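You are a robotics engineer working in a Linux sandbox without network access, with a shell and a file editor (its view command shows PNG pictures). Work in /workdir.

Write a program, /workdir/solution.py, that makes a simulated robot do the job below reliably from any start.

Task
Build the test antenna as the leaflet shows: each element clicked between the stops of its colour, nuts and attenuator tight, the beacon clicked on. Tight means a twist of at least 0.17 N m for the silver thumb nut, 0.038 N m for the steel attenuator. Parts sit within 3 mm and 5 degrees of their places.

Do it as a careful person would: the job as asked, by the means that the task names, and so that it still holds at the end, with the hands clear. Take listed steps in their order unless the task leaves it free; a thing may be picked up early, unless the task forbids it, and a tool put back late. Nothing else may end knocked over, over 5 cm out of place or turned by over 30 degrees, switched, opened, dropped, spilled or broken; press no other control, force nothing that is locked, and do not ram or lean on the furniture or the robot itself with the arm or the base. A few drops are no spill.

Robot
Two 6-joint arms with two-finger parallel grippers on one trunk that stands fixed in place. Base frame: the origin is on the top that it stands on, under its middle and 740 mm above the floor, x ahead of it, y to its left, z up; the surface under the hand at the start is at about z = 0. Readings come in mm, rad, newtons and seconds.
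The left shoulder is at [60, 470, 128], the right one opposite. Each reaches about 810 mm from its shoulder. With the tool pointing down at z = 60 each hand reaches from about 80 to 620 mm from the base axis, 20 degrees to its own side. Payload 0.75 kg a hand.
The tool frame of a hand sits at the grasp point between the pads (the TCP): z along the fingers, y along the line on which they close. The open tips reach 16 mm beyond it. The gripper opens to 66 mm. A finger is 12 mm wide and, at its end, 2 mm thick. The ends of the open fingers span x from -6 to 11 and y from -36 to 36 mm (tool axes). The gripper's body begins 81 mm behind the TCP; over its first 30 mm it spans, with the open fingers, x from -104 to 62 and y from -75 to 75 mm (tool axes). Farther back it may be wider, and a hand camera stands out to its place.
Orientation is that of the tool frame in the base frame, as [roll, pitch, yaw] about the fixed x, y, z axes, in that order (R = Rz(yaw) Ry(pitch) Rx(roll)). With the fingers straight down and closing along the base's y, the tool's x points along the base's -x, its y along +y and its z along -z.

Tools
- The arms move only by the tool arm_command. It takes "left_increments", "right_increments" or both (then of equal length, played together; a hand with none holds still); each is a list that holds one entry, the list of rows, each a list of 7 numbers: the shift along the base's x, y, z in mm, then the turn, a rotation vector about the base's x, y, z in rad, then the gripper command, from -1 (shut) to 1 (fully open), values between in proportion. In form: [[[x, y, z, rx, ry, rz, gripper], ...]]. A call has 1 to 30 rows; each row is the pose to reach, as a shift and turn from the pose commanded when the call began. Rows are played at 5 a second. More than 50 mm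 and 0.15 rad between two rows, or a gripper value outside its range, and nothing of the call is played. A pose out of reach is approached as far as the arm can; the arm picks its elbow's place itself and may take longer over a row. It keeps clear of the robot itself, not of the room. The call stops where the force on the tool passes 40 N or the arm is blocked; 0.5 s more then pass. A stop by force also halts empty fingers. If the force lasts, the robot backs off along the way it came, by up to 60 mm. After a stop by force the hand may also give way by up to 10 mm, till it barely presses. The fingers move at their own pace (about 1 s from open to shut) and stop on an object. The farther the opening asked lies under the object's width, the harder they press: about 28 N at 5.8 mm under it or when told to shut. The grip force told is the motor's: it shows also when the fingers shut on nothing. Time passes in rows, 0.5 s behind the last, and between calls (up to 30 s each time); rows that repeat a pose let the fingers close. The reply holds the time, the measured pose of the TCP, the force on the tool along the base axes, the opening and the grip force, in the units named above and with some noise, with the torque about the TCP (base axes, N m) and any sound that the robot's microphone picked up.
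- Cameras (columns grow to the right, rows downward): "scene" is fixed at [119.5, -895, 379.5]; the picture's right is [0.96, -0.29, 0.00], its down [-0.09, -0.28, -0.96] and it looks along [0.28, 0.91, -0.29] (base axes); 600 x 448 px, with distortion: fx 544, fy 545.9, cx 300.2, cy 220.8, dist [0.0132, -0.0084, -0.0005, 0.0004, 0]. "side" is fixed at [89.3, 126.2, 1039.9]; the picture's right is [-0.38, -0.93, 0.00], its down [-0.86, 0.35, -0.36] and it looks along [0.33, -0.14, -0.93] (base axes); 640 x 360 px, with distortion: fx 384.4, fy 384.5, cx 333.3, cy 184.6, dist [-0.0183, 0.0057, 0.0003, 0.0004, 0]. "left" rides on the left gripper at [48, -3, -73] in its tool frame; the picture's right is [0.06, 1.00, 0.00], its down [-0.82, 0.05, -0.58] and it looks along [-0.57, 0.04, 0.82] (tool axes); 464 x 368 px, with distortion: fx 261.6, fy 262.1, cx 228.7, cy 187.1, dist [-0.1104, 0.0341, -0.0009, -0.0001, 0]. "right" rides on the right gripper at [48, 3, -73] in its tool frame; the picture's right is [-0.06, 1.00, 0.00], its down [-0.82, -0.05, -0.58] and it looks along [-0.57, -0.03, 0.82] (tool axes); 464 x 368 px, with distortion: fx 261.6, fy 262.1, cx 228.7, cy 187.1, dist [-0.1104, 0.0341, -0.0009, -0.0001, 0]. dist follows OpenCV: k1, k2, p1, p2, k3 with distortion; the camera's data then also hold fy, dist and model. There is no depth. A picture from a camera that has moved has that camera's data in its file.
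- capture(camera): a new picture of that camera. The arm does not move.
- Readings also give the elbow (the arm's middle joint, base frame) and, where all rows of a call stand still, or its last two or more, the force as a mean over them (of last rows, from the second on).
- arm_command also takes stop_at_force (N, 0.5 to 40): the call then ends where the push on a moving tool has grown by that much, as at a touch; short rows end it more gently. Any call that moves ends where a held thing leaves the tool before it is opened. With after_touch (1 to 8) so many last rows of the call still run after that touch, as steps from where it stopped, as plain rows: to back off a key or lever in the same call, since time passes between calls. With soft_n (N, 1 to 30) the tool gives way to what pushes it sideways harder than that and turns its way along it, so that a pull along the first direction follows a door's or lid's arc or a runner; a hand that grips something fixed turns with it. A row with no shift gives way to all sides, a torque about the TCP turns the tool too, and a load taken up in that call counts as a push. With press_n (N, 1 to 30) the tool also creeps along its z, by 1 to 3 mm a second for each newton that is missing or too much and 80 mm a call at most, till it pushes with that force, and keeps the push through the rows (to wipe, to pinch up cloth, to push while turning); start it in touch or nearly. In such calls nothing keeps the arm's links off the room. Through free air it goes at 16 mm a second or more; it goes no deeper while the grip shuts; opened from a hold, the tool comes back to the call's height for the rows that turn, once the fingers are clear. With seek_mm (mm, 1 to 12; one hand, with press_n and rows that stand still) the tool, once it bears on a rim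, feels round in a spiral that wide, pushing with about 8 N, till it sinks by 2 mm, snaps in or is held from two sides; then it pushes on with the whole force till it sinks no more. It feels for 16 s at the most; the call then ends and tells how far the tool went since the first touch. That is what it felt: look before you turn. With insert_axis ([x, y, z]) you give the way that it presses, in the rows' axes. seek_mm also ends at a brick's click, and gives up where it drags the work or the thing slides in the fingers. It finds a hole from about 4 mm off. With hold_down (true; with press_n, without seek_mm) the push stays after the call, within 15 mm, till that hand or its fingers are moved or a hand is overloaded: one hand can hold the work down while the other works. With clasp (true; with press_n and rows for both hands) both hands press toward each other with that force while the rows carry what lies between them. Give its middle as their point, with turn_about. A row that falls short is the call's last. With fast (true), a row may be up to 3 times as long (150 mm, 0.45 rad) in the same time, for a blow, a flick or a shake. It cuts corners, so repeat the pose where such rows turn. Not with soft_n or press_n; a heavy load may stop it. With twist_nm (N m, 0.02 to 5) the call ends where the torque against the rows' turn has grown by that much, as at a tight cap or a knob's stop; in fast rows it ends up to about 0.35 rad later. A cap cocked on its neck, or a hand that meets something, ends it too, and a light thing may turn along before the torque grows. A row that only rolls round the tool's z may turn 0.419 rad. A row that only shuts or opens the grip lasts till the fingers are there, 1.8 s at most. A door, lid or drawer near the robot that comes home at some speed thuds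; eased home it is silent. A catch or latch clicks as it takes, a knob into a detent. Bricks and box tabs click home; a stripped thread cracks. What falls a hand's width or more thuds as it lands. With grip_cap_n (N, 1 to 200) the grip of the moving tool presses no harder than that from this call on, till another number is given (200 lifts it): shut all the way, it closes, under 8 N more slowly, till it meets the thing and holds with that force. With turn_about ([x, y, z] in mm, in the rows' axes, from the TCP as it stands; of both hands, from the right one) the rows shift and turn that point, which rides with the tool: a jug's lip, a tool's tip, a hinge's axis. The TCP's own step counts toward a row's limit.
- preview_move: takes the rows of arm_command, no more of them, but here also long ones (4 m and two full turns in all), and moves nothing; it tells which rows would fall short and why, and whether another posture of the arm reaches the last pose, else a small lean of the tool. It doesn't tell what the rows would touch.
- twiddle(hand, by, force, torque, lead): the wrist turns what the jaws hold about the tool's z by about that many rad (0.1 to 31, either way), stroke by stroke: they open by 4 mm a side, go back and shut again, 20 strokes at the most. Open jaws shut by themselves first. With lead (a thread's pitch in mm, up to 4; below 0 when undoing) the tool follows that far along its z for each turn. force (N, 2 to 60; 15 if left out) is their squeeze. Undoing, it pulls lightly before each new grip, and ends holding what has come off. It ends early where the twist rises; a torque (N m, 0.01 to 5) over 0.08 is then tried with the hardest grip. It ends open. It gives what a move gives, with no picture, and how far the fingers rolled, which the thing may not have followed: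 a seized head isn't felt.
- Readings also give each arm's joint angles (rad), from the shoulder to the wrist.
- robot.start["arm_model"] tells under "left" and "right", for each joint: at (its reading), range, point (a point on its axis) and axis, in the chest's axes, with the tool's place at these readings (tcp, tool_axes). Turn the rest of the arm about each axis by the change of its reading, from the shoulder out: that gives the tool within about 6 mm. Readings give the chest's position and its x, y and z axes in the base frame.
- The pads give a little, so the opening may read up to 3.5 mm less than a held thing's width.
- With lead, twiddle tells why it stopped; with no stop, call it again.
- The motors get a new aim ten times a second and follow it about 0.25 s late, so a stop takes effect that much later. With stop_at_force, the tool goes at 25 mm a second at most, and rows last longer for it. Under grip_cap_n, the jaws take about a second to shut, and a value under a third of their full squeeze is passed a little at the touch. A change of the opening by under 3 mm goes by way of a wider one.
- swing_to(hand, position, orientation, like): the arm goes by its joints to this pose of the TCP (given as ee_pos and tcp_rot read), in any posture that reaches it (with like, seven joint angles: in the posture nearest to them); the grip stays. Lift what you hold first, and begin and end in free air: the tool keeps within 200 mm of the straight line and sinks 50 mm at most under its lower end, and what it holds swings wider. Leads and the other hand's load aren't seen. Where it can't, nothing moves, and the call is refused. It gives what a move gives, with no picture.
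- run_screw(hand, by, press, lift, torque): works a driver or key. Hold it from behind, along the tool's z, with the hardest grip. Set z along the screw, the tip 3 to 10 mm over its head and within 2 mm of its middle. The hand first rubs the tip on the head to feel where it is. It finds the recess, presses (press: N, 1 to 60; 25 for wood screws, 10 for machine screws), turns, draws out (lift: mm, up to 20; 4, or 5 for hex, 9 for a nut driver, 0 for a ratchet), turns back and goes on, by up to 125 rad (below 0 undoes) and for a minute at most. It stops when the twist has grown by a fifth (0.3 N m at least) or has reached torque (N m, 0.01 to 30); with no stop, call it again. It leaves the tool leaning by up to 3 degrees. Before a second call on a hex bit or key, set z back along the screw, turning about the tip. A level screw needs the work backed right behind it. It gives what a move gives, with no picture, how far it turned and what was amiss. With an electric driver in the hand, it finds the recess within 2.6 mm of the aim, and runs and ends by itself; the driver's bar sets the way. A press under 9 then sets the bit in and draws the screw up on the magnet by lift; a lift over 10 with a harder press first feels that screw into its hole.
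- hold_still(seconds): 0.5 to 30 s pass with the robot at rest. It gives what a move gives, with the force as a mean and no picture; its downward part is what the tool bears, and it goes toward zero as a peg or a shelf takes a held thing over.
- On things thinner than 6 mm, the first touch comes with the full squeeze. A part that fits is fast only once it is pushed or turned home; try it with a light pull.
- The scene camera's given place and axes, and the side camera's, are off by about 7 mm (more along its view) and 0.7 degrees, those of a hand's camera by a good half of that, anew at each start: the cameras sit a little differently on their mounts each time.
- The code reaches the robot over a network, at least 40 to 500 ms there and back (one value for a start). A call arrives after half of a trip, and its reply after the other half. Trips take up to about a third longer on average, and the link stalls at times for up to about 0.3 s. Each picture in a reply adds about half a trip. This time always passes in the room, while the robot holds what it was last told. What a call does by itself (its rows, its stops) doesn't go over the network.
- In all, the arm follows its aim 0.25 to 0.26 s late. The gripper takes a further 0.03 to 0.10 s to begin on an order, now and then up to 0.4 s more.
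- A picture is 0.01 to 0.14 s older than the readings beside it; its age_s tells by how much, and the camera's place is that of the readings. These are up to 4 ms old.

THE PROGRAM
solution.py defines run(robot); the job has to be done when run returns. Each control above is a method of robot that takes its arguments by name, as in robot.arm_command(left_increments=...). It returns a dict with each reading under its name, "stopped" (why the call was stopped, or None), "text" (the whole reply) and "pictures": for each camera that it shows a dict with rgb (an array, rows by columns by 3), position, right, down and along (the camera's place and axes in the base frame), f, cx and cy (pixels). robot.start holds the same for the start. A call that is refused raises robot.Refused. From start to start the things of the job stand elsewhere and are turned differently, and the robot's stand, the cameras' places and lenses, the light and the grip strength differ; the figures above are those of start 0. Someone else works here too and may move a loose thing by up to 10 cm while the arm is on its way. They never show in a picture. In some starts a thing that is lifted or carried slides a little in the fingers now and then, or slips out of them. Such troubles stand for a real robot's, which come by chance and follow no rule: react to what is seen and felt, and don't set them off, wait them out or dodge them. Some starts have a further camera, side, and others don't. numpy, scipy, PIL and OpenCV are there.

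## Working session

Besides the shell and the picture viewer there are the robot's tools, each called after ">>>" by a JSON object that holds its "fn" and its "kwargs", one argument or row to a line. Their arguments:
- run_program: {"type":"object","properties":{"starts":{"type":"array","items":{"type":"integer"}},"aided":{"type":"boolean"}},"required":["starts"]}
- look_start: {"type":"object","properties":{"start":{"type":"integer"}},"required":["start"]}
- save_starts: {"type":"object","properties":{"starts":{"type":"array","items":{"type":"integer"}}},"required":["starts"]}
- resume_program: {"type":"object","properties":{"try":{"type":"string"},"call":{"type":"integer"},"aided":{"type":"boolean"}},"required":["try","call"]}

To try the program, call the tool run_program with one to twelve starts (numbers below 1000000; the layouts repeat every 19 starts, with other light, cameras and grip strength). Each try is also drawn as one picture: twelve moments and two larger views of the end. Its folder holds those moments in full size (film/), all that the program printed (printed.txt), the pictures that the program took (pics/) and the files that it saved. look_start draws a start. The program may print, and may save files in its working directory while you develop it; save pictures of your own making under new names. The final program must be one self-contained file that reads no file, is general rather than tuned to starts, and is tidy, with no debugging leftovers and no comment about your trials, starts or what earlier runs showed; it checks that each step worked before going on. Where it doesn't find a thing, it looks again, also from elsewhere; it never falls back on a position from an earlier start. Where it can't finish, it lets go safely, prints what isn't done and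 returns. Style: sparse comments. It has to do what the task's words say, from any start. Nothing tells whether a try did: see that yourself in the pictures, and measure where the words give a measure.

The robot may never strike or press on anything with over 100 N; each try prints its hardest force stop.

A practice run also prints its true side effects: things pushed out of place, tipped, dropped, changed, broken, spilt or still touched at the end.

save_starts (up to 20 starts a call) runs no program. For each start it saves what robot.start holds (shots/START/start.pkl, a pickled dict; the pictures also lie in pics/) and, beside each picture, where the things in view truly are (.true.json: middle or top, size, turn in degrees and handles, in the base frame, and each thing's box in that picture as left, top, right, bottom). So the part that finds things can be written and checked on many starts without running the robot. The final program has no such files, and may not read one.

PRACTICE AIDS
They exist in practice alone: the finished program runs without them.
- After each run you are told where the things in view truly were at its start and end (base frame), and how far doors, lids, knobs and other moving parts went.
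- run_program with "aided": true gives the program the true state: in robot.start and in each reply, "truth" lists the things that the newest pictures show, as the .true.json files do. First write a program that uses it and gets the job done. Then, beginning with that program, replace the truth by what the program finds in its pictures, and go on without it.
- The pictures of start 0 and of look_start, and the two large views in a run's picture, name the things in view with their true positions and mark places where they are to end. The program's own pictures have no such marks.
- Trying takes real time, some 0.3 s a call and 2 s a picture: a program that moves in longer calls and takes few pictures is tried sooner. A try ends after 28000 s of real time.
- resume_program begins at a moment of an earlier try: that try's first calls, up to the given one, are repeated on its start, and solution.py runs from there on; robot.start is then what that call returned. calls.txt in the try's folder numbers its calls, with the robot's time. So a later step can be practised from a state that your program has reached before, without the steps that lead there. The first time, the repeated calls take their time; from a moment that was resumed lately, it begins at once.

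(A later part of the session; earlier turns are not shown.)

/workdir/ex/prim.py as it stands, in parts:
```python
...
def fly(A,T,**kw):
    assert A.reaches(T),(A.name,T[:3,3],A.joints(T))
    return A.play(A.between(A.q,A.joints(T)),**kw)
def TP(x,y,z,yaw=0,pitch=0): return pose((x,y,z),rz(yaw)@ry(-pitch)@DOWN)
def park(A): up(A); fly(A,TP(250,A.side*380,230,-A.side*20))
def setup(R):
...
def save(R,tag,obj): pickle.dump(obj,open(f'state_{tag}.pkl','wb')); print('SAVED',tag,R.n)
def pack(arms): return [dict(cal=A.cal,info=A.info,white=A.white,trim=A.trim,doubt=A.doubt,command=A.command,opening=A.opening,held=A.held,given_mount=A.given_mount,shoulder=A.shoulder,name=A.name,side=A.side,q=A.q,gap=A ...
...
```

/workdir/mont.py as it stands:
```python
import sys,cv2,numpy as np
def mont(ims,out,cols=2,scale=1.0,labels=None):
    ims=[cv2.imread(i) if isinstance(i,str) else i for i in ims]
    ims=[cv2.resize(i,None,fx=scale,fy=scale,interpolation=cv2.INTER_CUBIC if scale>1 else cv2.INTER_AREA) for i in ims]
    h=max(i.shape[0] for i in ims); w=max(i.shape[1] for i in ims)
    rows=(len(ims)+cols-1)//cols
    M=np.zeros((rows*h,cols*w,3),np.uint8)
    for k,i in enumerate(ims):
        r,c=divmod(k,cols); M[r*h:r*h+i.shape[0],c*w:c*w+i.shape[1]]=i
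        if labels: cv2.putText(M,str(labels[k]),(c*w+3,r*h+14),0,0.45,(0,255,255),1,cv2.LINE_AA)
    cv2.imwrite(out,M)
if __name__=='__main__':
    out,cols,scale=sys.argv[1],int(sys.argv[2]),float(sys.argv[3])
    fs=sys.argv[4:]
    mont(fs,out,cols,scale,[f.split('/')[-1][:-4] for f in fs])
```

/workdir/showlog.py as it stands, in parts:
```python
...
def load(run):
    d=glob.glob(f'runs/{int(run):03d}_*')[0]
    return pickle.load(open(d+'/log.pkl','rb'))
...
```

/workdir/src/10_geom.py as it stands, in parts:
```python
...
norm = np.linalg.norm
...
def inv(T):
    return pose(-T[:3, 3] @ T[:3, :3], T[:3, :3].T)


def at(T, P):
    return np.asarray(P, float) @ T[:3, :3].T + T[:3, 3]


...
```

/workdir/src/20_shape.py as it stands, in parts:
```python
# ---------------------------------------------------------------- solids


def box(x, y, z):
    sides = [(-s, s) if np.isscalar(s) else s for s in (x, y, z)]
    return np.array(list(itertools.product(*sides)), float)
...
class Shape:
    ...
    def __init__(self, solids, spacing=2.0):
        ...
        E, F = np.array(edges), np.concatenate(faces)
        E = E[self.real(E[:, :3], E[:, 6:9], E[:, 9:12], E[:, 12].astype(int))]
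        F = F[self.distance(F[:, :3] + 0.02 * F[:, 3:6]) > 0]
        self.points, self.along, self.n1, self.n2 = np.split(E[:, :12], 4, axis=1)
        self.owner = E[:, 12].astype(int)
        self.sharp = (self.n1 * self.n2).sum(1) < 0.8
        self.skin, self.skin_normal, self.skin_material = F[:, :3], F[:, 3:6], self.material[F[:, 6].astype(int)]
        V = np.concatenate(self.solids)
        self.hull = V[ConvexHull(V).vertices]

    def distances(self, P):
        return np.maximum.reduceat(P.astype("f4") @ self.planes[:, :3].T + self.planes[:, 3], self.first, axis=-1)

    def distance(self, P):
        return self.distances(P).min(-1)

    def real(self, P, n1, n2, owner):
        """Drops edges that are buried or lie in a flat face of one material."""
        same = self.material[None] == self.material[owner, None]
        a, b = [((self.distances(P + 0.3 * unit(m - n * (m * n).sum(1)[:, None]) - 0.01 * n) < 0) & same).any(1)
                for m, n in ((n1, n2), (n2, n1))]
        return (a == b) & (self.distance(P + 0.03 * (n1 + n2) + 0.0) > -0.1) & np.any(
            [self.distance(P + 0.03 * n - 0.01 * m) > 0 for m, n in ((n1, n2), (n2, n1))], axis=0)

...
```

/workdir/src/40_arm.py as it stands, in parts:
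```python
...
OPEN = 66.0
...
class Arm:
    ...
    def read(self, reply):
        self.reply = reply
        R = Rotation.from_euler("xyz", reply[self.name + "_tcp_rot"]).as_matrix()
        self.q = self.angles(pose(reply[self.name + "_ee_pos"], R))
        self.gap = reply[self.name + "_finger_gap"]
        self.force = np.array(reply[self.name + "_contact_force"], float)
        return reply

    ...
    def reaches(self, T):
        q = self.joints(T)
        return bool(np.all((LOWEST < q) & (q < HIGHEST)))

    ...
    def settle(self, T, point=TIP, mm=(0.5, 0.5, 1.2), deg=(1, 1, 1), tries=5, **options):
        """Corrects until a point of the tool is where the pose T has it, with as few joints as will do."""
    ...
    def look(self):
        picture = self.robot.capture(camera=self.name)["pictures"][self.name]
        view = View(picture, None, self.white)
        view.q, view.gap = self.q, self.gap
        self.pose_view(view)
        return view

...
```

```bash
cd /workdir && cat ex/common.py ex/prim.py dev.py bx.sh; cat ex/e3.py ex/e7.py ex/e8.py
```

```text
# ---- development harness
import pickle, time, traceback, os
np.set_printoptions(precision=2, suppress=True, linewidth=200)
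U=np.array([1,1,1,DEG,DEG,DEG])
class Rec:
    def __init__(s, robot, n0=0):
        s.robot=robot; s.start=robot.start; s.Refused=robot.Refused; s.log=[('start',{},s.thin(robot.start))]; s.n=n0; s.truth=robot.start.get('truth')
    def thin(s,r):
        r=dict(r); r['pictures']={k:{a:b for a,b in p.items() if a!='rgb'} for k,p in (r.get('pictures') or {}).items()}; return r
    def __getstate__(s): return {}
    def __setstate__(s,d): pass
    def __getattr__(s,name):
        if name.startswith('__') or name=='robot': raise AttributeError(name)
        def call(**kw):
            r=getattr(s.robot,name)(**kw); s.log.append((name,kw,s.thin(r))); s.n+=1
            if r.get('truth'): s.truth=r['truth']
            return r
        return call
    def dump(s): pickle.dump(s.log,open('log.pkl','wb'))
def draw(v,items,sc=2,mask=False):
    im=v.raw[...,::-1].copy()
    if mask: im[v.free==0]=im[v.free==0]//2+np.array([90,0,0],'u1')
    im=cv2.resize(im,None,fx=sc,fy=sc,interpolation=cv2.INTER_CUBIC)
    for sh,T in items:
        i,rim,uv,n,ln=v.outline(sh,T)
        for u,r in zip(uv,rim): cv2.circle(im,tuple((((u+.5)*sc-.5)*8).round().astype(int)),6,(255,0,255) if r else (255,255,0),-1,cv2.LINE_AA,3)
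    return im
def extra(r):
    return {k:v for k,v in r.items() if k not in('text','pictures','truth','time_s','chest position','chest axes') and not k.startswith(('left_','right_')) and 'joints allow' not in k and v}
def up(A,z=170):
    T=A.tool()
    if T[2,3]<z-5: A.line(shifted(T,[0,0,z-T[2,3]]))
def fly(A,T,**kw):
    assert A.reaches(T),(A.name,T[:3,3],A.joints(T))
    return A.play(A.between(A.q,A.joints(T)),**kw)
def TP(x,y,z,yaw=0,pitch=0): return pose((x,y,z),rz(yaw)@ry(-pitch)@DOWN)
def park(A): up(A); fly(A,TP(250,A.side*380,230,-A.side*20))
def setup(R):
    arms=[Arm(R,'left'),Arm(R,'right')]
    park(arms[1])
    for A in arms:
        V=[]
        for x,y,z,yaw,pitch in ((310,110,230,0,-10),(330,60,170,60,0),(380,130,170,-60,10),(170,90,230,0,-20),(330,300,230,0,-20)):
            T=TP(x,A.side*y,z,A.side*yaw,pitch); fly(A,T); V.append(A.look()); print('  arrive',(A.tool()-T)[:3,3],(A.q-A.joints(T))/DEG)
        A.locate(V); print(A.name,A.cal[:6]/DEG,A.cal[12:]/U); park(A)
    return arms
def truth(R,name,near,y0):
    c=[t for t in R.truth if name in t['name']]
    if not c: return None
    t=min(c,key=lambda t:norm(np.array(t['centre'][:2])-[0,y0]-near[:2])); return np.array(t['centre'])-[0,y0,0],t['yaw'],t['tilt']
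def snap(R,tag,v,items): cv2.imwrite(f'd{R.n:04d}_{tag}.jpg',draw(v,items))
def pick(A,kind,T,ztip,yaw,width,pitch=0):
    R=A.robot; sh=SHAPES[kind]; rnd=kind not in ELEMENTS and kind!='boom'
    def G(T):
        Rg=(np.eye(3) if rnd else T[:3,:3])@rz(yaw)@ry(-pitch)@DOWN
        return pose(at(T,[0,0,ztip])-Rg@TIP,Rg)
    up(A); g=G(T); fly(A,shifted(g,[0,0,140-g[2,3]]),opening=OPEN)
    A.line(shifted(g,[0,0,40])); v=A.look()
    T,info,sc=fit([v],sh,T,spread(np.array([3,3,.5]),np.array([.5,.5,.01 if rnd else 5])),(10,5,3)); snap(R,kind+'_pre',v,[(sh,T)])
    print(kind,'seen',T[:3,3],rotvec(T)/DEG,'score %.2f'%sc)
    g=G(T); A.line(shifted(g,[0,0,14]),opening=width+20); print('  over',(A.tool()-g)[:3,3]); A.line(shifted(g,[0,0,2]),pace=6); print('  near',(A.tool()-g)[:3,3]); n=R.n
    m=A.settle(g,mm=(.6,.6,1.2)); print('  settled',R.n-n,'%.2f'%m,(A.tool()-g)[:3,3])
    before=A.tool(); r=A.grip(0); print('  gap',A.gap,r[A.name+'_grasp_force'],extra(r),(A.tool()-before)[:3,3])
    H=inv(A.tool())@T; A.held=(kind,H); inhand(A,'shut')
    A.line(shifted(A.tool(),[0,0,25]),pace=8); up(A,160); print('  gap',A.gap)
def inhand(A,tag):
    kind,H=A.held; sh=SHAPES[kind]; v=A.look(); Ad=np.kron(np.eye(2),H[:3,:3].T)
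    T,info,sc=fit([v],sh,v.tool@H,Ad@spread(np.array([2,2,.7]),np.array([2,2,.01 if kind not in ELEMENTS and kind!='boom' else 2]))@Ad.T,(6,3,3)); H2=inv(v.tool)@T
    print('  in hand',tag,H2[:3,3],'axis',H2[:2,2]/DEG,'moved',(H2-H)[:3,3],'score %.2f'%sc); A.held=(kind,H2); snap(A.robot,kind+'_'+tag,v,[(sh,T),(BENCH,np.eye(4))]); v.screens=[(sh,T)]; return v
def state(A,tag,goal):
    r=A.reply; P=A.tool()@A.held[1]
    print('  ',A.robot.n,tag,'t%.0f'%r['time_s'],(P-goal)[:3,3],'lean',P[:2,2]/DEG,'F',A.force,'M',r[A.name+'_moment'],'gap',A.gap,extra(r))
STUD=Shape([(drum(2.9,-30,-13.3,12),'steel'),(lathe((2.9,-13.3),(2.9,-2),(1.4,0),n=12),'metal')],1.0)
def upright(A,p,yaw):
    H=A.held[1]; R0=rz(yaw)@DOWN; R0=onto(R0@H[:3,2],EZ)@R0
    return pose(p-R0@H[:3,3],R0)
def thread(A,s,yaw,seat,y0,off=(0,0)):
    R=A.robot; tip=np.array([BASE_X,s*STUD_Y,STUD_TOP]); T=upright(A,tip,yaw)
    fly(A,shifted(T,-20*T[:3,0]+[0,0,40])); A.line(shifted(T,-20*T[:3,0]+[0,0,18])); v=inhand(A,'hover')
    S,info,sc=fit([v],STUD,pose(tip),spread(np.array([.7,.7,.4]),.01),(5,3)); print('  stud',S[:3,3]-tip,'%.2f'%sc)
    tip=S[:3,3]; T=upright(A,tip+[*off,0],yaw); goal=pose(tip); foot=A.held[1][:3,3]
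    A.line(shifted(T,[0,0,5]),pace=6); state(A,'over',goal); n=R.n
    m=A.settle(shifted(T,[0,0,2]),foot); state(A,'settled %d'%(R.n-n),goal)
    return T,goal
def letgo(A,w,dz=30):
    A.grip(w+12); print('   open',A.gap,extra(A.reply)); A.line(shifted(A.tool(),[0,0,dz]),pace=10); print('   ',extra(A.reply)); A.held=None
def save(R,tag,obj): pickle.dump(obj,open(f'state_{tag}.pkl','wb')); print('SAVED',tag,R.n)
def pack(arms): return [dict(cal=A.cal,info=A.info,white=A.white,trim=A.trim,doubt=A.doubt,command=A.command,opening=A.opening,held=A.held,given_mount=A.given_mount,shoulder=A.shoulder,name=A.name,side=A.side,q=A.q,gap=A.gap) for A in arms]
def unpack(R,f):
    arms=[]
    for d in pickle.load(open(f,'rb')):
        A=Arm.__new__(Arm); A.__dict__.update(d); A.robot=R; A.adopt(A.cal); arms.append(A)
        if 'trim' not in d: A.trim=np.zeros(12); A.doubt=np.diag(np.tile(JITTER,3)**2/2); A.restart(3); A.command=A.aim(A.q,A.slack)
    return arms
def run(robot):
    R=Rec(robot,globals().get('N0',0))
    try: main(R)
    except Exception: print(traceback.format_exc())
    R.dump()
def roll(A,by,pace=.4,sink=0,opening=None,**kw):
    A.opening=A.opening if opening is None else opening
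    while abs(by)>1e-6:
        b=np.clip(by,-min(3,30*pace),min(3,30*pace)); dz=sink*b/by; sink-=dz; by-=b
        z=A.command[:3,2]; n=int(np.ceil(abs(b)/pace-1e-6))
        r=A.read(A.robot.arm_command(**{A.name+'_increments':[[[*(z*dz*k/n).tolist(),*(z*b*k/n).tolist(),2*A.opening/OPEN-1] for k in range(1,n+1)]]},**kw))
        if r['stopped']: break
    return r
def st(A,tag,p):
    r=A.reply; T=A.tool(); print('  ',A.robot.n,tag,'t%.0f'%r['time_s'],at(T,[0,0,15.9])-p,'q5 %.3f'%A.q[5],'F',A.force,'Mz %.3f'%(np.array(r[A.name+'_moment'])@A.chain(A.q)[2][:3,2]),'gap',A.gap,r[A.name+'_grasp_force'],[str(v)[-60:] if k!='stopped' else v[:90] for k,v in extra(r).items() if not k.startswith('stopped in')])
def up(A,z=150):
    T=A.tool()
    while z>T[2,3]+5 and not A.reaches(shifted(T,[0,0,z-T[2,3]])): z-=5
    if T[2,3]<z-5: A.line(shifted(T,[0,0,z-T[2,3]]))
def state(A,tag,goal):
    r=A.reply; P=A.tool()@A.held[1]
    print('  ',A.robot.n,tag,(P-goal)[:3,3],P[:2,2]/DEG,'F',A.force,'gap',A.gap,[str(v)[:60] for k,v in extra(r).items() if not k.startswith('stopped in')])
BOOM=pose((BASE_X,0,79.5),rz(-90))
def element(A,kind,p,yaw,pitch,off,y0):
    R=A.robot; yaw=(yaw+180)%180-180; w=21.8 if kind=='white' else 13.6
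    pick(A,kind,pose(p,rz(yaw)),19.5,90,w,pitch)
    goal=BOOM@pose((ELEMENTS[kind][0],0,BOOM_SIDE-LEG)); T=goal@inv(A.held[1])
    fly(A,shifted(T,[0,0,36])); A.line(shifted(T,[0,0,22])); v=inhand(A,'hover')
    B,info,sc=fit([v],SHAPES['boom'],BOOM,spread(np.array([1,1,.4]),.05),(5,3)); print('  boom',(B-BOOM)[:3,3],'%.2f'%sc); snap(R,kind+'_boom',v,[(SHAPES['boom'],B)])
    goal=B@pose((ELEMENTS[kind][0],0,BOOM_SIDE-LEG)); T=goal@inv(A.held[1])
    for z in (13,8,4,1,-1,-3,-5,-7,-9):
        r=A.line(shifted(T,[0,off*(z>-3),z]),pace=3,touching=z<10); state(A,z,goal)
        if r['stopped'] or 'lick' in r['text']: break
    inhand(A,'on'); letgo(A,w,25); A.look(); print('  truth',truth(R,kind+' ' +('d' if kind!='black' else 'r'),goal[:3,3],y0))
import os; os.environ['OMP_NUM_THREADS']=os.environ['OPENBLAS_NUM_THREADS']='1'
import pickle,sys,time,json,glob
for f in sorted(glob.glob('/workdir/src/[1-8]*.py')): exec(compile(open(f).read(),f,'exec'))
from mont import mont
np.set_printoptions(precision=2, suppress=True, linewidth=200)
Y0=[-60,40,-110,-60,-60,-10,-60,-60,40,40,-60,-60,-10,40,40,-60,-110,-110,-110]
U=np.array([1,1,1,DEG,DEG,DEG])
def pics(r): return [dict(l,key=(r,i),y0=Y0[int(r.split('start')[1])%19]) for i,l in enumerate([l for l in pickle.load(open(f'runs/{r}/log.pkl','rb')) if l['kind']=='pic'])]
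def draw(v,items,sc=2,mask=False):
    im=v.raw[...,::-1].copy()
    if mask: im[v.free==0]=im[v.free==0]//2+np.array([90,0,0],'u1')
    im=cv2.resize(im,None,fx=sc,fy=sc,interpolation=cv2.INTER_CUBIC)
    for sh,T in items:
        i,rim,uv,n,ln=v.outline(sh,T)
        for u,r in zip(uv,rim): cv2.circle(im,tuple((((u+.5)*sc-.5)*8).round().astype(int)),6,(255,0,255) if r else (255,255,0),-1,cv2.LINE_AA,3)
    return im
class Fake:
    def __init__(s,start): s.start=start
    def capture(s,camera): return {'pictures':{camera:s.pic}}
def load_log(run):
    d=glob.glob(f'/workdir/runs/{run}')[0]; L=pickle.load(open(d+'/log.pkl','rb'))
    fs=sorted(glob.glob(d+'/pics/*.png'),key=lambda f:int(f.split('/')[-1].split('_')[0])); n=sum(l[0]=='capture' for l in L); fs=fs[len(fs)-n:]
    for l in L:
        if l[0]=='capture': l[2]['pictures'][l[1]['camera']]['file']=fs.pop(0)
    return L
def views_of(run,arms):
    V=[]; F=Fake(None)
    for n,k,r in load_log(run):
        for A in arms:
            if A.name+'_ee_pos' in r: A.read(r)
            if n=='capture' and k['camera']==A.name:
                F.pic=r['pictures'][A.name]; F.pic['rgb']=cv2.imread(F.pic['file'])[...,::-1].copy(); A.robot=F; v=A.look(); v.arm=A; v.truth=r.get('truth'); V.append(v)
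    return V
def unpack(f):
    arms=[]
    for d in pickle.load(open(f,'rb')):
        A=Arm.__new__(Arm); A.__dict__.update(d); A.adopt(A.cal); arms.append(A)
    return arms
def tri(*obs):
    M=np.zeros((3,3)); b=np.zeros(3)
    for v,uv in obs: d=v.rays([uv])[0]; P=np.eye(3)-np.outer(d,d); M+=P; b+=P@v.T[:3,3]
    return np.linalg.solve(M,b)
#!/bin/bash
cd /workdir; cat src/[1-4]*.py ex/common.py ex/prim.py ex/$1.py > solution.py; python3 -c "import solution"
N0=209
def main(R):
    y0=-110; arms=L,Rr=unpack(R,'/workdir/runs/012_start17/state_nut.pkl'); A=L
    tip=np.array([BASE_X,STUD_Y,STUD_TOP])+[-.2,.1,0]; T=upright(A,tip,-45); goal=pose(tip)
    for z in (25,12,4): A.line(shifted(T,[0,0,z]),pace=5)
    for z in (-3,-4.5):
        r=A.line(shifted(T,[0,0,z]),pace=2,touching=True); state(A,z,goal)
    T=shifted(T,[0,0,-4])
    A.play([A.joints(shifted(turned(T,rz(-a),tip),[0,0,-a/360])) for a in np.arange(8,170,8)],touching=True); state(A,'first',goal)
    z=at(A.tool(),TIP)[2]-1
    for k in range(11):
        A.grip(34); A.roll(2.8)
        G=pose([*tip[:2],z+15.9],DOWN); q=A.joints(G); q[5]=2.8; G=A.tool(q)
        n=R.n; A.settle(G,np.array([0,0,12.]),mm=(.8,.8,1.2),deg=(1,1,5),tries=4); st(A,'back %d'%(R.n-n),tip)
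        A.grip(0,grip_cap_n=6)
        r=A.roll(-2.8,twist_nm=.1); st(A,'turn',tip); z-=.85
        if k>3 or r['stopped']: A.look(); print('  truth',truth(R,'nut',tip,y0))
        if r['stopped'] and k>3: break
    A.grip(34); A.roll(1.5); A.grip(0,grip_cap_n=200); st(A,'hard',tip); save(R,'seat',pack(arms))
    for k in range(12): roll(A,.03 if k<8 else .1); st(A,'tight',tip)
    A.look(); print('  truth',truth(R,'nut',tip,y0))
N0=370
def onto_top(A,sh,W,ztop,yaw,zs):
    R=A.robot; tip=at(W,[0,0,ztop]); T=upright(A,tip,yaw)
    fly(A,shifted(T,-20*T[:3,0]+[0,0,20])); A.line(shifted(T,-20*T[:3,0]+[0,0,12])); v=inhand(A,'hover')
    S,info,sc=fit([v],sh,W,spread(np.array([1,1,.4]),np.array([.3,.3,1])),(5,3)); print('  target',(S-W)[:3,3],'%.2f'%sc); snap(R,'target',v,[(sh,S)])
    tip=at(S,[0,0,ztop]); T=upright(A,tip,yaw); goal=pose(tip)
    for z in zs:
        r=A.line(shifted(T,[0,0,z]),pace=3,touching=z<1); state(A,z,goal)
        if 'snap' in r['text']: break
    return T,goal,tip
def main(R):
    y0=-110; arms=L,Rr=unpack(R,'/workdir/runs/019_start17/state_dip.pkl'); A=Rr; yaw=150
    pick(A,'attenuator',pose((433,22,8)),12,yaw,13.6)
    W=BOOM@pose((ELEMENTS['white'][0],0,BOOM_SIDE-LEG+.8))
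    T,goal,tip=onto_top(A,SHAPES['white'],W,39,yaw,(10,4,-1,-3,-5)); inhand(A,'on')
    T=shifted(T,[0,0,(A.tool()-T)[2,3]-1])
    A.play([A.joints(shifted(turned(T,rz(-a),tip),[0,0,-a/360])) for a in np.arange(8,230,8)],touching=True); state(A,'first',goal)
    z=at(A.tool(),TIP)[2]-1
    for k in range(8):
        A.grip(24); A.roll(-2.8)
        G=pose([*tip[:2],z+15.9],DOWN); q=A.joints(G); q[5]=-2.8; G=A.tool(q)
        n=R.n; A.settle(G,np.array([0,0,12.]),mm=(.8,.8,1.2),deg=(1,1,5),tries=4); st(A,'back %d'%(R.n-n),tip)
        v=A.look(); print('  truth',truth(R,'atten',tip,y0),truth(R,'dipole',tip,y0))
        A.grip(0,grip_cap_n=5)
        r=A.roll(2.8,twist_nm=.04); st(A,'turn',tip); z-=.5
        if r['stopped'] and k>1: break
    A.grip(24); A.roll(0); A.settle(shifted(A.tool(),np.r_[tip[:2],z]-at(A.tool(),[1.5,0,15.9]))); v=A.look(); snap(R,'seat',v,[]); print('  truth',truth(R,'atten',tip,y0)); A.grip(0,grip_cap_n=200); st(A,'hard',tip); save(R,'seat',pack(arms))
    for k in range(12): roll(A,.04 if k<8 else .15); st(A,'tight',tip)
    A.look(); print('  truth',truth(R,'atten',tip,y0)); letgo(A,14,30); up(A)
    t=truth(R,'atten',tip,y0); W=pose([*tip[:2],t[0][2]-17 if t else tip[2]-5])
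    pick(A,'beacon',pose((450,-60,8)),22,yaw,21.4); up(A,200)
    onto_top(A,SHAPES['attenuator'],W,34,yaw,(10,4,-1,-3,-5,-7,-9,-11)); inhand(A,'on'); letgo(A,22,20); A.look(); print(truth(R,'beacon',tip,y0))
N0=435
def onto_top(A,sh,W,ztop,yaw,zs):
    R=A.robot; tip=at(W,[0,0,ztop]); T=upright(A,tip,yaw,25)
    fly(A,shifted(T,-20*T[:3,0]*[1,1,0]+[0,0,20])); A.line(shifted(T,-20*T[:3,0]*[1,1,0]+[0,0,12])); v=inhand(A,'hover')
    S,info,sc=fit([v],sh,W,spread(np.array([1,1,.4]),np.array([.3,.3,1])),(5,3)); print('  target',(S-W)[:3,3],'%.2f'%sc); snap(R,'target',v,[(sh,S)])
    tip=at(S,[0,0,ztop]); T=upright(A,tip,yaw,25); goal=pose(tip)
    for z in zs:
        r=A.line(shifted(T,[0,0,z]),pace=3,touching=z<1); state(A,z,goal)
        if 'snap' in r['text']: break
    return T,goal,tip

def upright(A,p,yaw,pitch):
    H=A.held[1]; R0=rz(yaw)@ry(-pitch)@DOWN; R0=onto(R0@H[:3,2],EZ)@R0
    return pose(p-R0@H[:3,3],R0)
def main(R):
    y0=-110; arms=L,Rr=unpack(R,'/workdir/runs/020_start17/state_seat.pkl'); A=Rr; yaw=45; tip=np.array([366,102.2,124])
    for p in (.6,1,1.2,1.4,1.6,0): A.play([A.q],push=np.array([0,1,1,0,0,0])*p,touching=True); st(A,p,tip)
    A.grip(30); A.line(shifted(A.tool(),[0,0,15])); v=A.look(); sh=SHAPES['attenuator']
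    W,info,sc=fit([v],sh,pose((366,102.2,118)),spread(np.array([.5,.5,2]),.1),(6,3)); print(W[:3,3],sc); snap(R,'att',v,[(sh,W)])
    A.line(shifted(A.tool(),[0,0,10])); fly(A,TP(366,70,200,yaw,25)); A.grip(OPEN); v2=A.look(); W,info,sc=fit([v,v2],sh,W,spread(2,.1),(6,3)); print(W[:3,3],sc); fly(A,TP(430,-60,190,yaw,25))
    T=pose((450,-60,8)); pick(A,'beacon',T,22,80,21.4,25); up(A,200); fly(A,TP(375,90,215,yaw,25))
    onto_top(A,sh,W,34,yaw,(10,4,-1,-3,-5,-7,-9,-11)); inhand(A,'on'); letgo(A,22,20); V=[A.look()]; fly(A,TP(330,50,200,0,30),opening=OPEN); V.append(A.look())
    B,info,sc=fit(V,SHAPES['beacon'],shifted(W,[0,0,28]),spread(2,.1),(6,3)); print(B[:3,3],sc); snap(R,'bea',V[1],[(sh,W),(SHAPES['beacon'],B)]); print(truth(R,'dipole',tip,y0))
    for x,y,z,yaw,p in ((300,-200,230,-70,20),(420,-250,200,-60,15),(480,-320,200,-10,20),(200,-200,230,170,0),(180,-100,200,140,25)):
        T=TP(x,y,z,yaw,p)
        if A.reaches(T): fly(A,T); snap(R,'env',A.look(),[(FURNITURE,np.eye(4))])
    park(A); A=L
    for x,y,z,yaw,p in ((300,280,200,60,20),(480,330,200,10,20),(200,330,230,-130,0)):
        T=TP(x,y,z,yaw,p)
        if A.reaches(T): fly(A,T,opening=OPEN); snap(R,'env',A.look(),[(FURNITURE,np.eye(4))])
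```

View /workdir/start0/pics/000_scene.png

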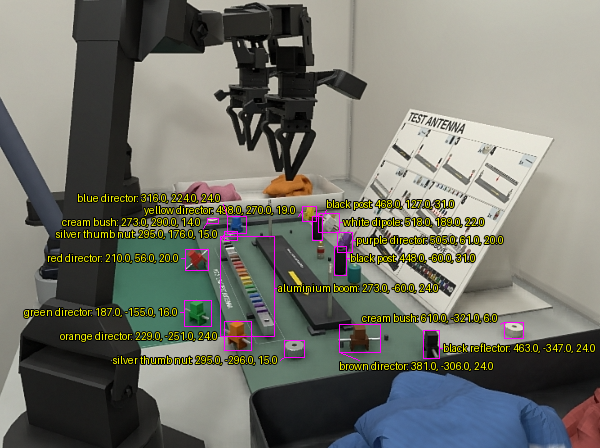

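View /workdir/start0/pics/000_side.png

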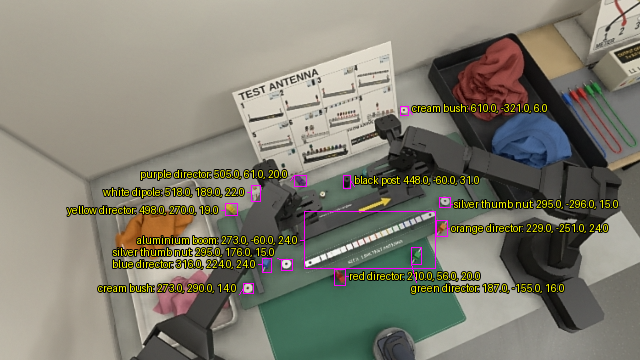

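View /workdir/start0/pics/000_left.png

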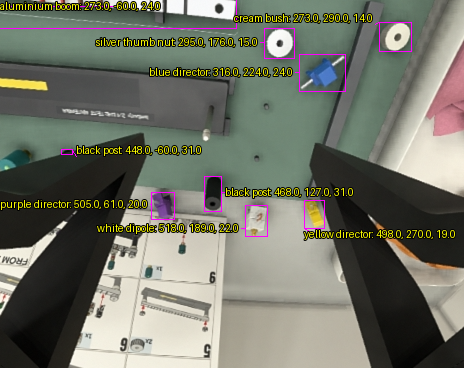

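```bash
cd /workdir && cat tab.py; ls shots/0 shots/0/pics; python3 - <<'E'
import json
d=json.load(open('/workdir/shots/0/pics/000_scene.true.json')) if __import__('os').path.exists('/workdir/shots/0/pics/000_scene.true.json') else None
print(json.dumps(d)[:1200])
E
```

```text
import json,glob,pickle,sys
for s in range(19):
    T={}
    for f in glob.glob(f'shots/{s}/pics/*.true.json'):
        j=json.load(open(f))
        for t in j['things']:
            T[(t['name'],tuple(t['centre']))]=t
    d=pickle.load(open(f'shots/{s}/start.pkl','rb'))
    print('==',s,len(T),d['left_ee_pos'],d['right_ee_pos'],[ (c,p['position'].tolist(),p['rgb'].shape[:2]) for c,p in d['pictures'].items() if c in('scene','side')], d['pictures']['left']['f'],d['pictures']['left']['rgb'].shape, d['arm_model']['left']['point'][1], d['chest position'])
    print('  ','; '.join(f"{k[0].split()[0][:3]}{k[0].split()[-1][:3]} {int(k[1][0])},{int(k[1][1])},{int(k[1][2])}"+(f" y{int(t['yaw'])}" if 'oom' in k[0] else '')+(f" T{t['tilt']}" if t['tilt'] else '') for k,t in sorted(T.items())))
shots/0:
pics
start.pkl

shots/0/pics:
000_left.json
000_left.png
000_left.true.json
000_right.json
000_right.png
000_right.true.json
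000_scene.json
000_scene.png
000_scene.true.json
000_side.json
000_side.png
000_side.true.json
{"time_s": 0.0, "things": [{"name": "aluminium boom", "centre": [273.0, -60.0, 24.0], "size": [380.0, 15.0, 19.0], "yaw": -90.0, "tilt": 0, "foot_top_z": [15.0, 34.0], "box": [220, 236, 274, 336]}, {"name": "black post", "centre": [468.0, 127.0, 31.0], "size": [20.0, 20.0, 46.0], "yaw": 162.0, "tilt": 0, "foot_top_z": [8.0, 54.0], "box": [312, 216, 322, 240]}, {"name": "cream bush", "centre": [273.0, 290.0, 14.0], "size": [24.0, 24.0, 12.0], "yaw": 176.0, "tilt": 0, "foot_top_z": [8.0, 20.0], "box": [207, 218, 218, 223]}, {"name": "black post", "centre": [448.0, -60.0, 31.0], "size": [20.0, 20.0, 46.0], "yaw": -137.0, "tilt": 0, "foot_top_z": [8.0, 54.0], "box": [334, 246, 346, 275]}, {"name": "cream bush", "centre": [610.0, -321.0, 6.0], "size": [24.0, 24.0, 12.0], "yaw": 44.0, "tilt": 0, "foot_top_z": [0.0, 12.0], "box": [504, 322, 523, 338]}, {"name": "silver thumb nut", "centre": [295.0, 176.0, 15.0], "size": [25.0, 25.0, 14.0], "yaw": -90.0, "tilt": 0, "foot_top_z": [8.0, 22.0], "box": [224, 231, 237, 240]}, {"name": "silver thumb nut", "centre": [295.0, -296.0, 15.0], "size": [25.0, 25.0, 14.0], "yaw": -90.0, "tilt": 0, "foot_top_z": [8.0, 22.0], "box": [284, 340, 304, 357]},
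```

```bash
cd /workdir && cat > tab2.py <<'E'
import json,glob,pickle,sys
Y0=[-60,40,-110,-60,-60,-10,-60,-60,40,40,-60,-60,-10,40,40,-60,-110,-110,-110]
for s in range(19):
    T={}
    for f in glob.glob(f'shots/{s}/pics/*.true.json'):
        j=json.load(open(f))
        for t in j['things']:
            T[(t['name'],tuple(t['centre']))]=t
    d=pickle.load(open(f'shots/{s}/start.pkl','rb'))
    print('==',s,'y0',Y0[s],'; '.join(f"{k[0].split()[0][:3] if 'direc' in k[0] else k[0].split()[-1][:3]} {int(k[1][0])},{int(k[1][1]-Y0[s])}"+(f" y{int(t['yaw'])}" if 'oom' in k[0] else '')+(f" T{t['tilt']}" if t['tilt'] else '') for k,t in sorted(T.items())))
E
python3 tab2.py; python3 mont.py v/a.png 3 1.0 shots/{4,6,11,12,15,10}/pics/000_scene.png
```

```text
== 0 y0 -60 boo 273,0 y-90; pos 448,0; pos 468,187; ref 463,-287; blu 316,284; bro 381,-246; bus 273,350; bus 610,-261; gre 187,-95; ora 229,-191; pur 505,121 T40; red 210,116 T35; nut 295,-236; nut 295,236; dip 518,249 T38; yel 498,330 T22
== 1 y0 40 boo 273,0 y-90; pos 154,219; pos 502,67; ref 206,-253; blu 500,315; bro 516,-303; bus 237,215; bus 323,-343; gre 502,-64; ora 473,-299; pur 365,353; red 205,25; nut 295,-236; nut 295,236; dip 192,272; yel 363,242
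== 2 y0 -110 boo 273,0 y-90; pos 168,113; pos 382,-242; ref 434,-350; blu 359,363; bro 499,-168 T34; bus 113,66; bus 131,-44; gre 236,-314; ora 500,-287; pur 240,236; red 529,264; nut 295,-236; nut 306,224; dip 196,344; yel 194,253
== 3 y0 -60 boo 273,0 y-90; pos 127,-160; pos 191,153; ref 514,-348; blu 186,239; bro 261,-286; bus 237,-92; bus 678,261; gre 187,-300; ora 452,-148; pur 406,342; red 482,67; nut 295,236; nut 309,-221; dip 503,270; yel 247,251
== 4 y0 -60 boo 273,0 y-90; pos 161,19; pos 470,130; ref 503,-284; blu 530,248; bro 339,-300; bus 238,-73; bus 425,236; gre 203,-258; ora 508,-355; pur 212,45 T40; red 194,213 T90; nut 295,-236; nut 312,233; dip 508,327 T38; yel 194,295
== 5 y0 -10 boo 273,0 y-90; pos 466,-290; pos 626,298; ref 177,-277; blu 240,303; bro 389,-341; bus 150,-203; bus 472,178; gre 166,-144; ora 496,-114; pur 182,136; red 190,348; nut 305,-246 T3; nut 312,154; dip 499,270; yel 185,218
== 6 y0 -60 boo 273,0 y-90; pos 159,-11; pos 383,248; ref 207,-209; blu 200,142; bro 375,-273; bus 139,34; bus 490,132 T35; gre 507,-5 T90; ora 184,-260; pur 466,254; red 258,291; nut 295,-236; nut 295,236; dip 199,300; yel 501,335
== 7 y0 -60 boo 273,0 y-90; pos 191,-266; pos 478,95; ref 529,-271; blu 349,281; bro 185,-337; bus 165,201; bus 462,-125; gre 421,-257; ora 175,-192; pur 207,349; red 182,243 T90; nut 280,-222; nut 299,218; dip 418,344; yel 508,266
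== 8 y0 40 boo 273,0 y-90; pos 235,-278; pos 306,58; ref 404,-258; blu 510,152 T90; bro 530,-326; bus 163,-331; bus 369,360; gre 177,-188; ora 433,-118; pur 413,290; red 209,101; nut 279,-220; nut 293,252; dip 521,284; yel 198,151
== 9 y0 40 boo 273,0 y-90; pos 65,226; pos 142,-165; ref 484,-295; blu 176,218; bro 211,-111 T34; bus 179,32; bus 416,-365; gre 445,-179; ora 477,13; pur 240,180; red 491,190 T35; nut 295,-236; nut 306,82; dip 440,290; yel 518,302
== 10 y0 -60 boo 215,46 y104 T2; pos 385,-227; pos 441,126; ref 305,-364; blu 169,296; bro 337,-275; bus 441,14; bus 476,-217; gre 192,-297; ora 234,-319; pur 513,266; red 346,259; nut 277,-219; nut 295,236; dip 352,346; yel 407,320
== 11 y0 -60 boo 225,8 y113 T3; pos 348,-300; pos 507,30 T76; ref 431,-141; blu 423,114; bro 531,-349; bus 360,236; bus 567,-277; gre 186,-299; ora 509,-201 T90; pur 238,239; red 407,285; nut 295,236; nut 315,-189; dip 523,275; yel 461,354
== 12 y0 -10 boo 273,0 y-90; pos 187,203 T90; pos 440,-297; ref 507,-324; blu 411,258; bro 213,-242 T34; bus 125,-19; bus 151,39; gre 209,-175; ora 496,-191 T22; pur 212,314; red 395,362; nut 297,247 T6; nut 316,-249; dip 479,187; yel 528,282
== 13 y0 40 boo 273,0 y-90; pos 172,-304; pos 572,255; ref 410,-295; blu 306,284; bro 328,-276; bus 145,-353; bus 547,326; gre 438,-153; ora 549,-251; pur 170,111; red 226,255; nut 295,-236; nut 311,226; dip 436,161; yel 289,360
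== 14 y0 40 boo 273,0 y-90; pos 86,112; pos 234,-131; ref 450,-166; blu 389,247; bro 193,16; bus 183,193; bus 185,-313; gre 348,-282; ora 401,-267; pur 447,136; red 188,103; nut 283,222; nut 295,-236; dip 553,270; yel 470,228
== 15 y0 -60 boo 197,-65 y80 T7; pos 291,-99; pos 556,275; ref 529,-343; blu 213,233 T22; bro 254,-302; bus 163,219; bus 493,71 T27; gre 335,-320; ora 466,-177; pur 173,310; red 505,338; nut 295,-236; nut 295,236; dip 455,320; yel 468,142
== 16 y0 -110 boo 273,0 y-90; pos 145,187; pos 306,-149; ref 493,-209 T22; blu 218,144 T22; bro 438,-286; bus 466,285; bus 498,-118; gre 219,-307 T22; ora 235,-158; pur 167,2; red 527,344; nut 295,236; nut 304,-217; dip 500,227 T38; yel 490,143 T22
== 17 y0 -110 boo 273,0 y-90; pos 116,107; pos 463,-120; ref 463,-287; blu 343,289; bro 436,-178; bus 231,238; bus 394,-240; gre 526,-339; ora 219,-309 T22; pur 192,48; red 473,74; nut 295,236; nut 305,-230 T6; dip 549,321; yel 457,150
== 18 y0 -110 boo 188,47 y100 T6; pos 262,-73; pos 456,95; ref 182,-220; blu 293,29; bro 368,-286; bus 281,-145; bus 293,174; ora 239,-224; pur 304,285; red 534,252; nut 295,-236; nut 295,236; att 450,60; dip 438,248; yel 176,326
```

View /workdir/v/a.png

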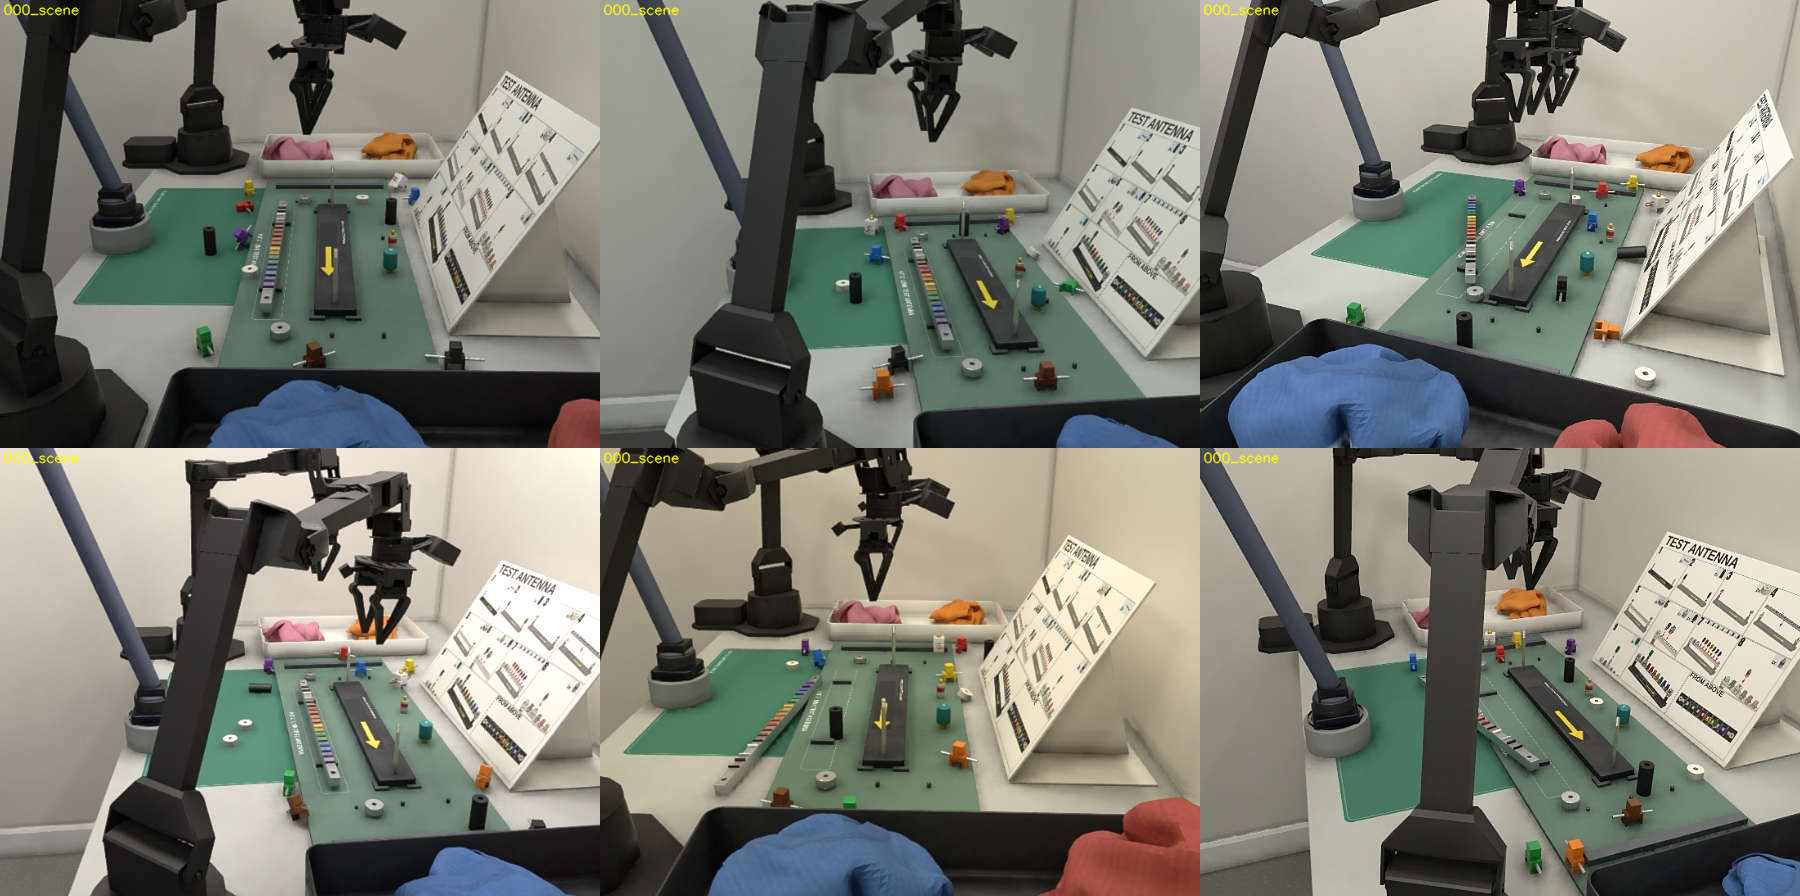

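```bash
cd /workdir && python3 - <<'E'
import pickle,glob,numpy as np
np.set_printoptions(precision=2,suppress=True)
for s in sorted(int(f.split('/')[1]) for f in glob.glob('shots/*/start.pkl'))[:40:2]:
    d=pickle.load(open(f'shots/{s}/start.pkl','rb')); p=d['pictures']['left']
    print(s,np.array(d['left_ee_pos']).round(),np.array(d['left_tcp_rot']),np.array(d['right_ee_pos']).round(),np.array(d['right_tcp_rot']),round(p['f']),p['rgb'].shape[:2],d['arm_model']['left']['point'][1])
E
python3 - <<'E'
import re
s=open('/workdir/src/20_shape.py').read()
s=s.replace('''        self.hull = V[ConvexHull(V).vertices]
''','''        self.hull = V[ConvexHull(V).vertices]
        self.middle, self.half = (V.max(0) + V.min(0)) / 2, np.ptp(V, axis=0) / 2
        self.radius = norm(V - self.middle, axis=1).max()
        V = np.r_[self.hull, V, self.points]
        self.probes = V[np.unique((V / 3).round(), axis=0, return_index=True)[1]]
''')
s=s.replace('''    def real(self, P''','''    def nearest(self, P):
        return self.distance(P[np.all(abs(P - self.middle) < self.half + FAR, axis=1)]).min(initial=FAR)

    def real(self, P''')
s=s.replace('''# ---------------------------------------------------------------- solids

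''','''# ---------------------------------------------------------------- solids

FAR = 30.0

''')
s+='''def apart(a, A, b, B):
    """The distance between two placed shapes, or somewhat less, and FAR at the most."""
    C = inv(B) @ A
    if norm(at(C, a.middle) - b.middle) > a.radius + b.radius + FAR:
        return FAR
    return min(b.nearest(at(C, a.probes)), a.nearest(at(inv(C), b.probes)))


'''
open('/workdir/src/20_shape.py','w').write(s)
E
cat > ex/e9.py <<'E'
def main(R):
    arms=L,Rr=setup(R); save(R,'cal',pack(arms)); F=L.foot
    def RT(*a): return TP(a[0],a[1]+F[1,3],*a[2:])
    fly(Rr,RT(290,-170,190,90,45))
    for yaw in (-60,-15,30,75,120-360,165-360,-150,-105):
        T=RT(290,110,130,yaw,0)
        if L.reaches(T): fly(L,T,opening=OPEN if yaw%2==0 else 30); L.settle(T,mm=(3,3,3),tries=1); Rr.look()
    fly(Rr,RT(290,-170,120,90,60))
    for yaw in (-90,0,90,-180):
        T=RT(290,110,130,yaw,0)
        if L.reaches(T): fly(L,T,opening=30); Rr.look()
    park(Rr); fly(L,RT(290,110,200,0,0),opening=OPEN)
    for A in arms:
        s=A.side
        for a in ((260,s*100,200,180+s*20,30),(250,s*250,200,180+s*50,30),(300,s*250,220,s*135,35)):
            T=RT(*a)
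            if A.reaches(T): fly(A,T); A.look()
        for a in ((250,s*300,240,s*60,15),(420,s*300,240,s*90,15),(520,s*300,240,s*70,15),(200,s*400,260,0,20),(400,s*400,260,0,10),(480,s*330,200,-s*10,20)):
            T=TP(*a)
            if A.reaches(T): fly(A,T); A.look()
        park(A)
E
./bx.sh e9
```

```text
0 [329. 132. 222.] [ 3.13 -0.01 -3.14] [ 330. -128.  221.] [-3.13 -0.01  3.14] 262 (368, 464) [60.0, 470.0, 0.0]
2 [316. 161. 266.] [ 3.13 -0.01  3.14] [ 367. -201.  223.] [-3.13 -0.01 -3.14] 262 (368, 464) [60.0, 470.0, 0.0]
4 [326. 139. 221.] [ 3.13 -0.01  3.14] [ 331. -126.  249.] [-3.13 -0.01  3.14] 262 (368, 464) [60.0, 470.0, 0.0]
6 [328. 259. 264.] [ 3.14 -0.01  3.14] [281. -72. 270.] [-3.13 -0.01 -3.14] 262 (368, 464) [60.0, 470.0, 0.0]
8 [369. 273. 258.] [ 3.13 -0.01  3.14] [348. -68. 245.] [-3.13 -0.01 -3.14] 262 (368, 464) [60.0, 470.0, 0.0]
10 [385. 234. 222.] [ 3.13 -0.01 -3.14] [277. -87. 276.] [-3.13 -0.01 -3.14] 262 (368, 464) [60.0, 470.0, 0.0]
12 [303. 184. 256.] [ 3.13 -0.01  3.14] [342. -93. 221.] [-3.13 -0.01  3.14] 262 (368, 464) [60.0, 470.0, 0.0]
14 [304. 183. 300.] [ 3.13 -0.01 -3.14] [352. -41. 222.] [-3.13 -0.01 -3.14] 262 (368, 464) [60.0, 470.0, 0.0]
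16 [343.  89. 220.] [ 3.13 -0.01  3.14] [ 362. -210.  222.] [-3.13 -0.01  3.14] 262 (368, 464) [60.0, 470.0, 0.0]
18 [275.  91. 278.] [ 3.13 -0.01  3.14] [ 326. -137.  222.] [-3.13 -0.01  3.14] 262 (368, 464) [60.0, 470.0, 0.0]
20 [318. 272. 285.] [ 3.14 -0.01  3.14] [348. -64. 220.] [-3.13 -0.01 -3.14] 262 (368, 464) [60.0, 470.0, 0.0]
22 [333. 121. 263.] [ 3.13 -0.01  3.14] [ 319. -153.  222.] [-3.13 -0.01 -3.14] 262 (368, 464) [60.0, 470.0, 0.0]
39 [321. 269. 304.] [ 3.13 -0.01 -3.14] [346. -77. 220.] [-3.13 -0.01 -3.14] 262 (368, 464) [60.0, 470.0, 0.0]
100 [320. 154. 262.] [ 3.13 -0.01 -3.14] [341. -96. 220.] [-3.13 -0.01 -3.14] 262 (368, 464) [60.0, 470.0, 0.0]
102 [308. 175. 282.] [ 3.13 -0.01  3.14] [ 338. -106.  220.] [-3.13 -0.01 -3.14] 262 (368, 464) [60.0, 470.0, 0.0]
1001 [322. 268. 292.] [ 3.13 -0.01 -3.14] [345. -80. 220.] [-3.13 -0.01 -3.14] 262 (368, 464) [60.0, 470.0, 0.0]
5003 [358. 215. 222.] [ 3.13 -0.01  3.14] [346. -77. 220.] [-3.13 -0.01 -3.14] 262 (368, 464) [60.0, 470.0, 0.0]
123456 [278. 221. 299.] [ 3.13 -0.01 -3.14] [352. -41. 220.] [-3.13 -0.01 -3.14] 262 (368, 464) [60.0, 470.0, 0.0]
```

>>> {"fn": "run_program", "kwargs": {
  "starts": [5],
  "aided": true
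}}

```text
start 5: the program ran to its end; ended at 145 s after 90 calls; force stops 0; side effects: none; picture: runs/022_start5/film.png
truly, at the start (base frame, mm): aluminium boom middle [273.0, -10.0, 24.0], turned -90.0 degrees; black post middle [626.0, 288.0, 23.0], turned -82.0 degrees; cream bush middle [472.0, 168.0, 14.0], turned -106.0 degrees; black post middle [466.0, -300.0, 31.0], turned 178.0 degrees; cream bush middle [150.0, -213.0, 6.0], turned 148.0 degrees; silver thumb nut middle [312.0, 144.0, 15.0], turned -1.0 degrees; silver thumb nut middle [305.0, -256.0, 15.0], turned 76.0 degrees; black reflector middle [177.0, -287.0, 16.0], turned -173.0 degrees; white dipole middle [499.0, 260.0, 20.0], turned -13.0 degrees; brown director middle [389.0, -351.0, 24.0], turned 36.0 degrees; red director middle [190.0, 338.0, 16.0], turned -171.0 degrees; orange director middle [496.0, -124.0, 16.0], turned -168.0 degrees; yellow director middle [185.0, 208.0, 16.0], turned -39.0 degrees; green director middle [166.0, -154.0, 16.0], turned 165.0 degrees; blue director middle [240.0, 293.0, 24.0], turned -106.0 degrees; purple director middle [182.0, 126.0, 16.0], turned 167.0 degrees
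truly, at the end (base frame, mm): aluminium boom middle [273.0, -10.0, 24.0], turned -90.0 degrees; black post middle [626.0, 288.0, 23.0], turned -82.0 degrees; cream bush middle [472.0, 168.0, 14.0], turned -106.0 degrees; black post middle [466.0, -300.0, 31.0], turned 178.0 degrees; cream bush middle [150.0, -213.0, 6.0], turned 148.0 degrees; silver thumb nut middle [312.0, 144.0, 15.0], turned -1.0 degrees; silver thumb nut middle [305.0, -256.0, 15.0], turned 76.0 degrees; black reflector middle [177.0, -287.0, 16.0], turned -173.0 degrees; white dipole middle [499.0, 260.0, 20.0], turned -13.0 degrees; brown director middle [389.0, -351.0, 24.0], turned 36.0 degrees; red director middle [190.0, 338.0, 16.0], turned -171.0 degrees; orange director middle [496.0, -124.0, 16.0], turned -168.0 degrees; yellow director middle [185.0, 208.0, 16.0], turned -39.0 degrees; green director middle [166.0, -154.0, 16.0], turned 165.0 degrees; blue director middle [240.0, 293.0, 24.0], turned -106.0 degrees; purple director middle [182.0, 126.0, 16.0], turned 167.0 degrees
  arrive [-1.9  2.  -1.5] [ 0.17 -0.49  1.03 -0.31 -0.3  -0.07]
  arrive [ 3.8 -3.4  1. ] [-0.25  0.53 -1.05  0.24 -0.28 -0.22]
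  arrive [-0.3 -1.2 -2.8] [ 0.29  0.36 -0.02 -0.39 -0.11  0.7 ]
  arrive [ 1.8 -0.9 -1.1] [-0.11  0.33 -0.28 -0.15 -0.   -0.23]
  arrive [ 0.   0.4 -0.4] [ 0.02  0.01  0.06 -0.15 -0.   -0.22]
left [-0.15  0.42 -0.23 -0.54  1.54  2.75] [ 4.6  10.5   3.48 -0.06  0.24 -0.36]
  arrive [-0.8 -1.6 -1.2] [ 0.03 -0.31  0.71 -0.18 -0.22 -0.27]
  arrive [-0.7  1.7 -0.8] [ 0.06  0.21 -0.19  0.3  -0.07  0.02]
  arrive [-1.   0.1 -1.4] [ 0.18 -0.14  0.47 -0.2  -0.41  0.71]
  arrive [ 1.1 -0.7  1.4] [-0.06 -0.29  0.05 -0.28 -0.12 -0.44]
  arrive [-2.7 -1.6  0.4] [-0.06 -0.63  0.71  0.03 -0.11  0.02]
right [-0.24  0.62  0.    1.42 -1.28 -1.12] [-3.95  7.21  4.02  0.5   0.17 -0.21]
SAVED cal 23
```

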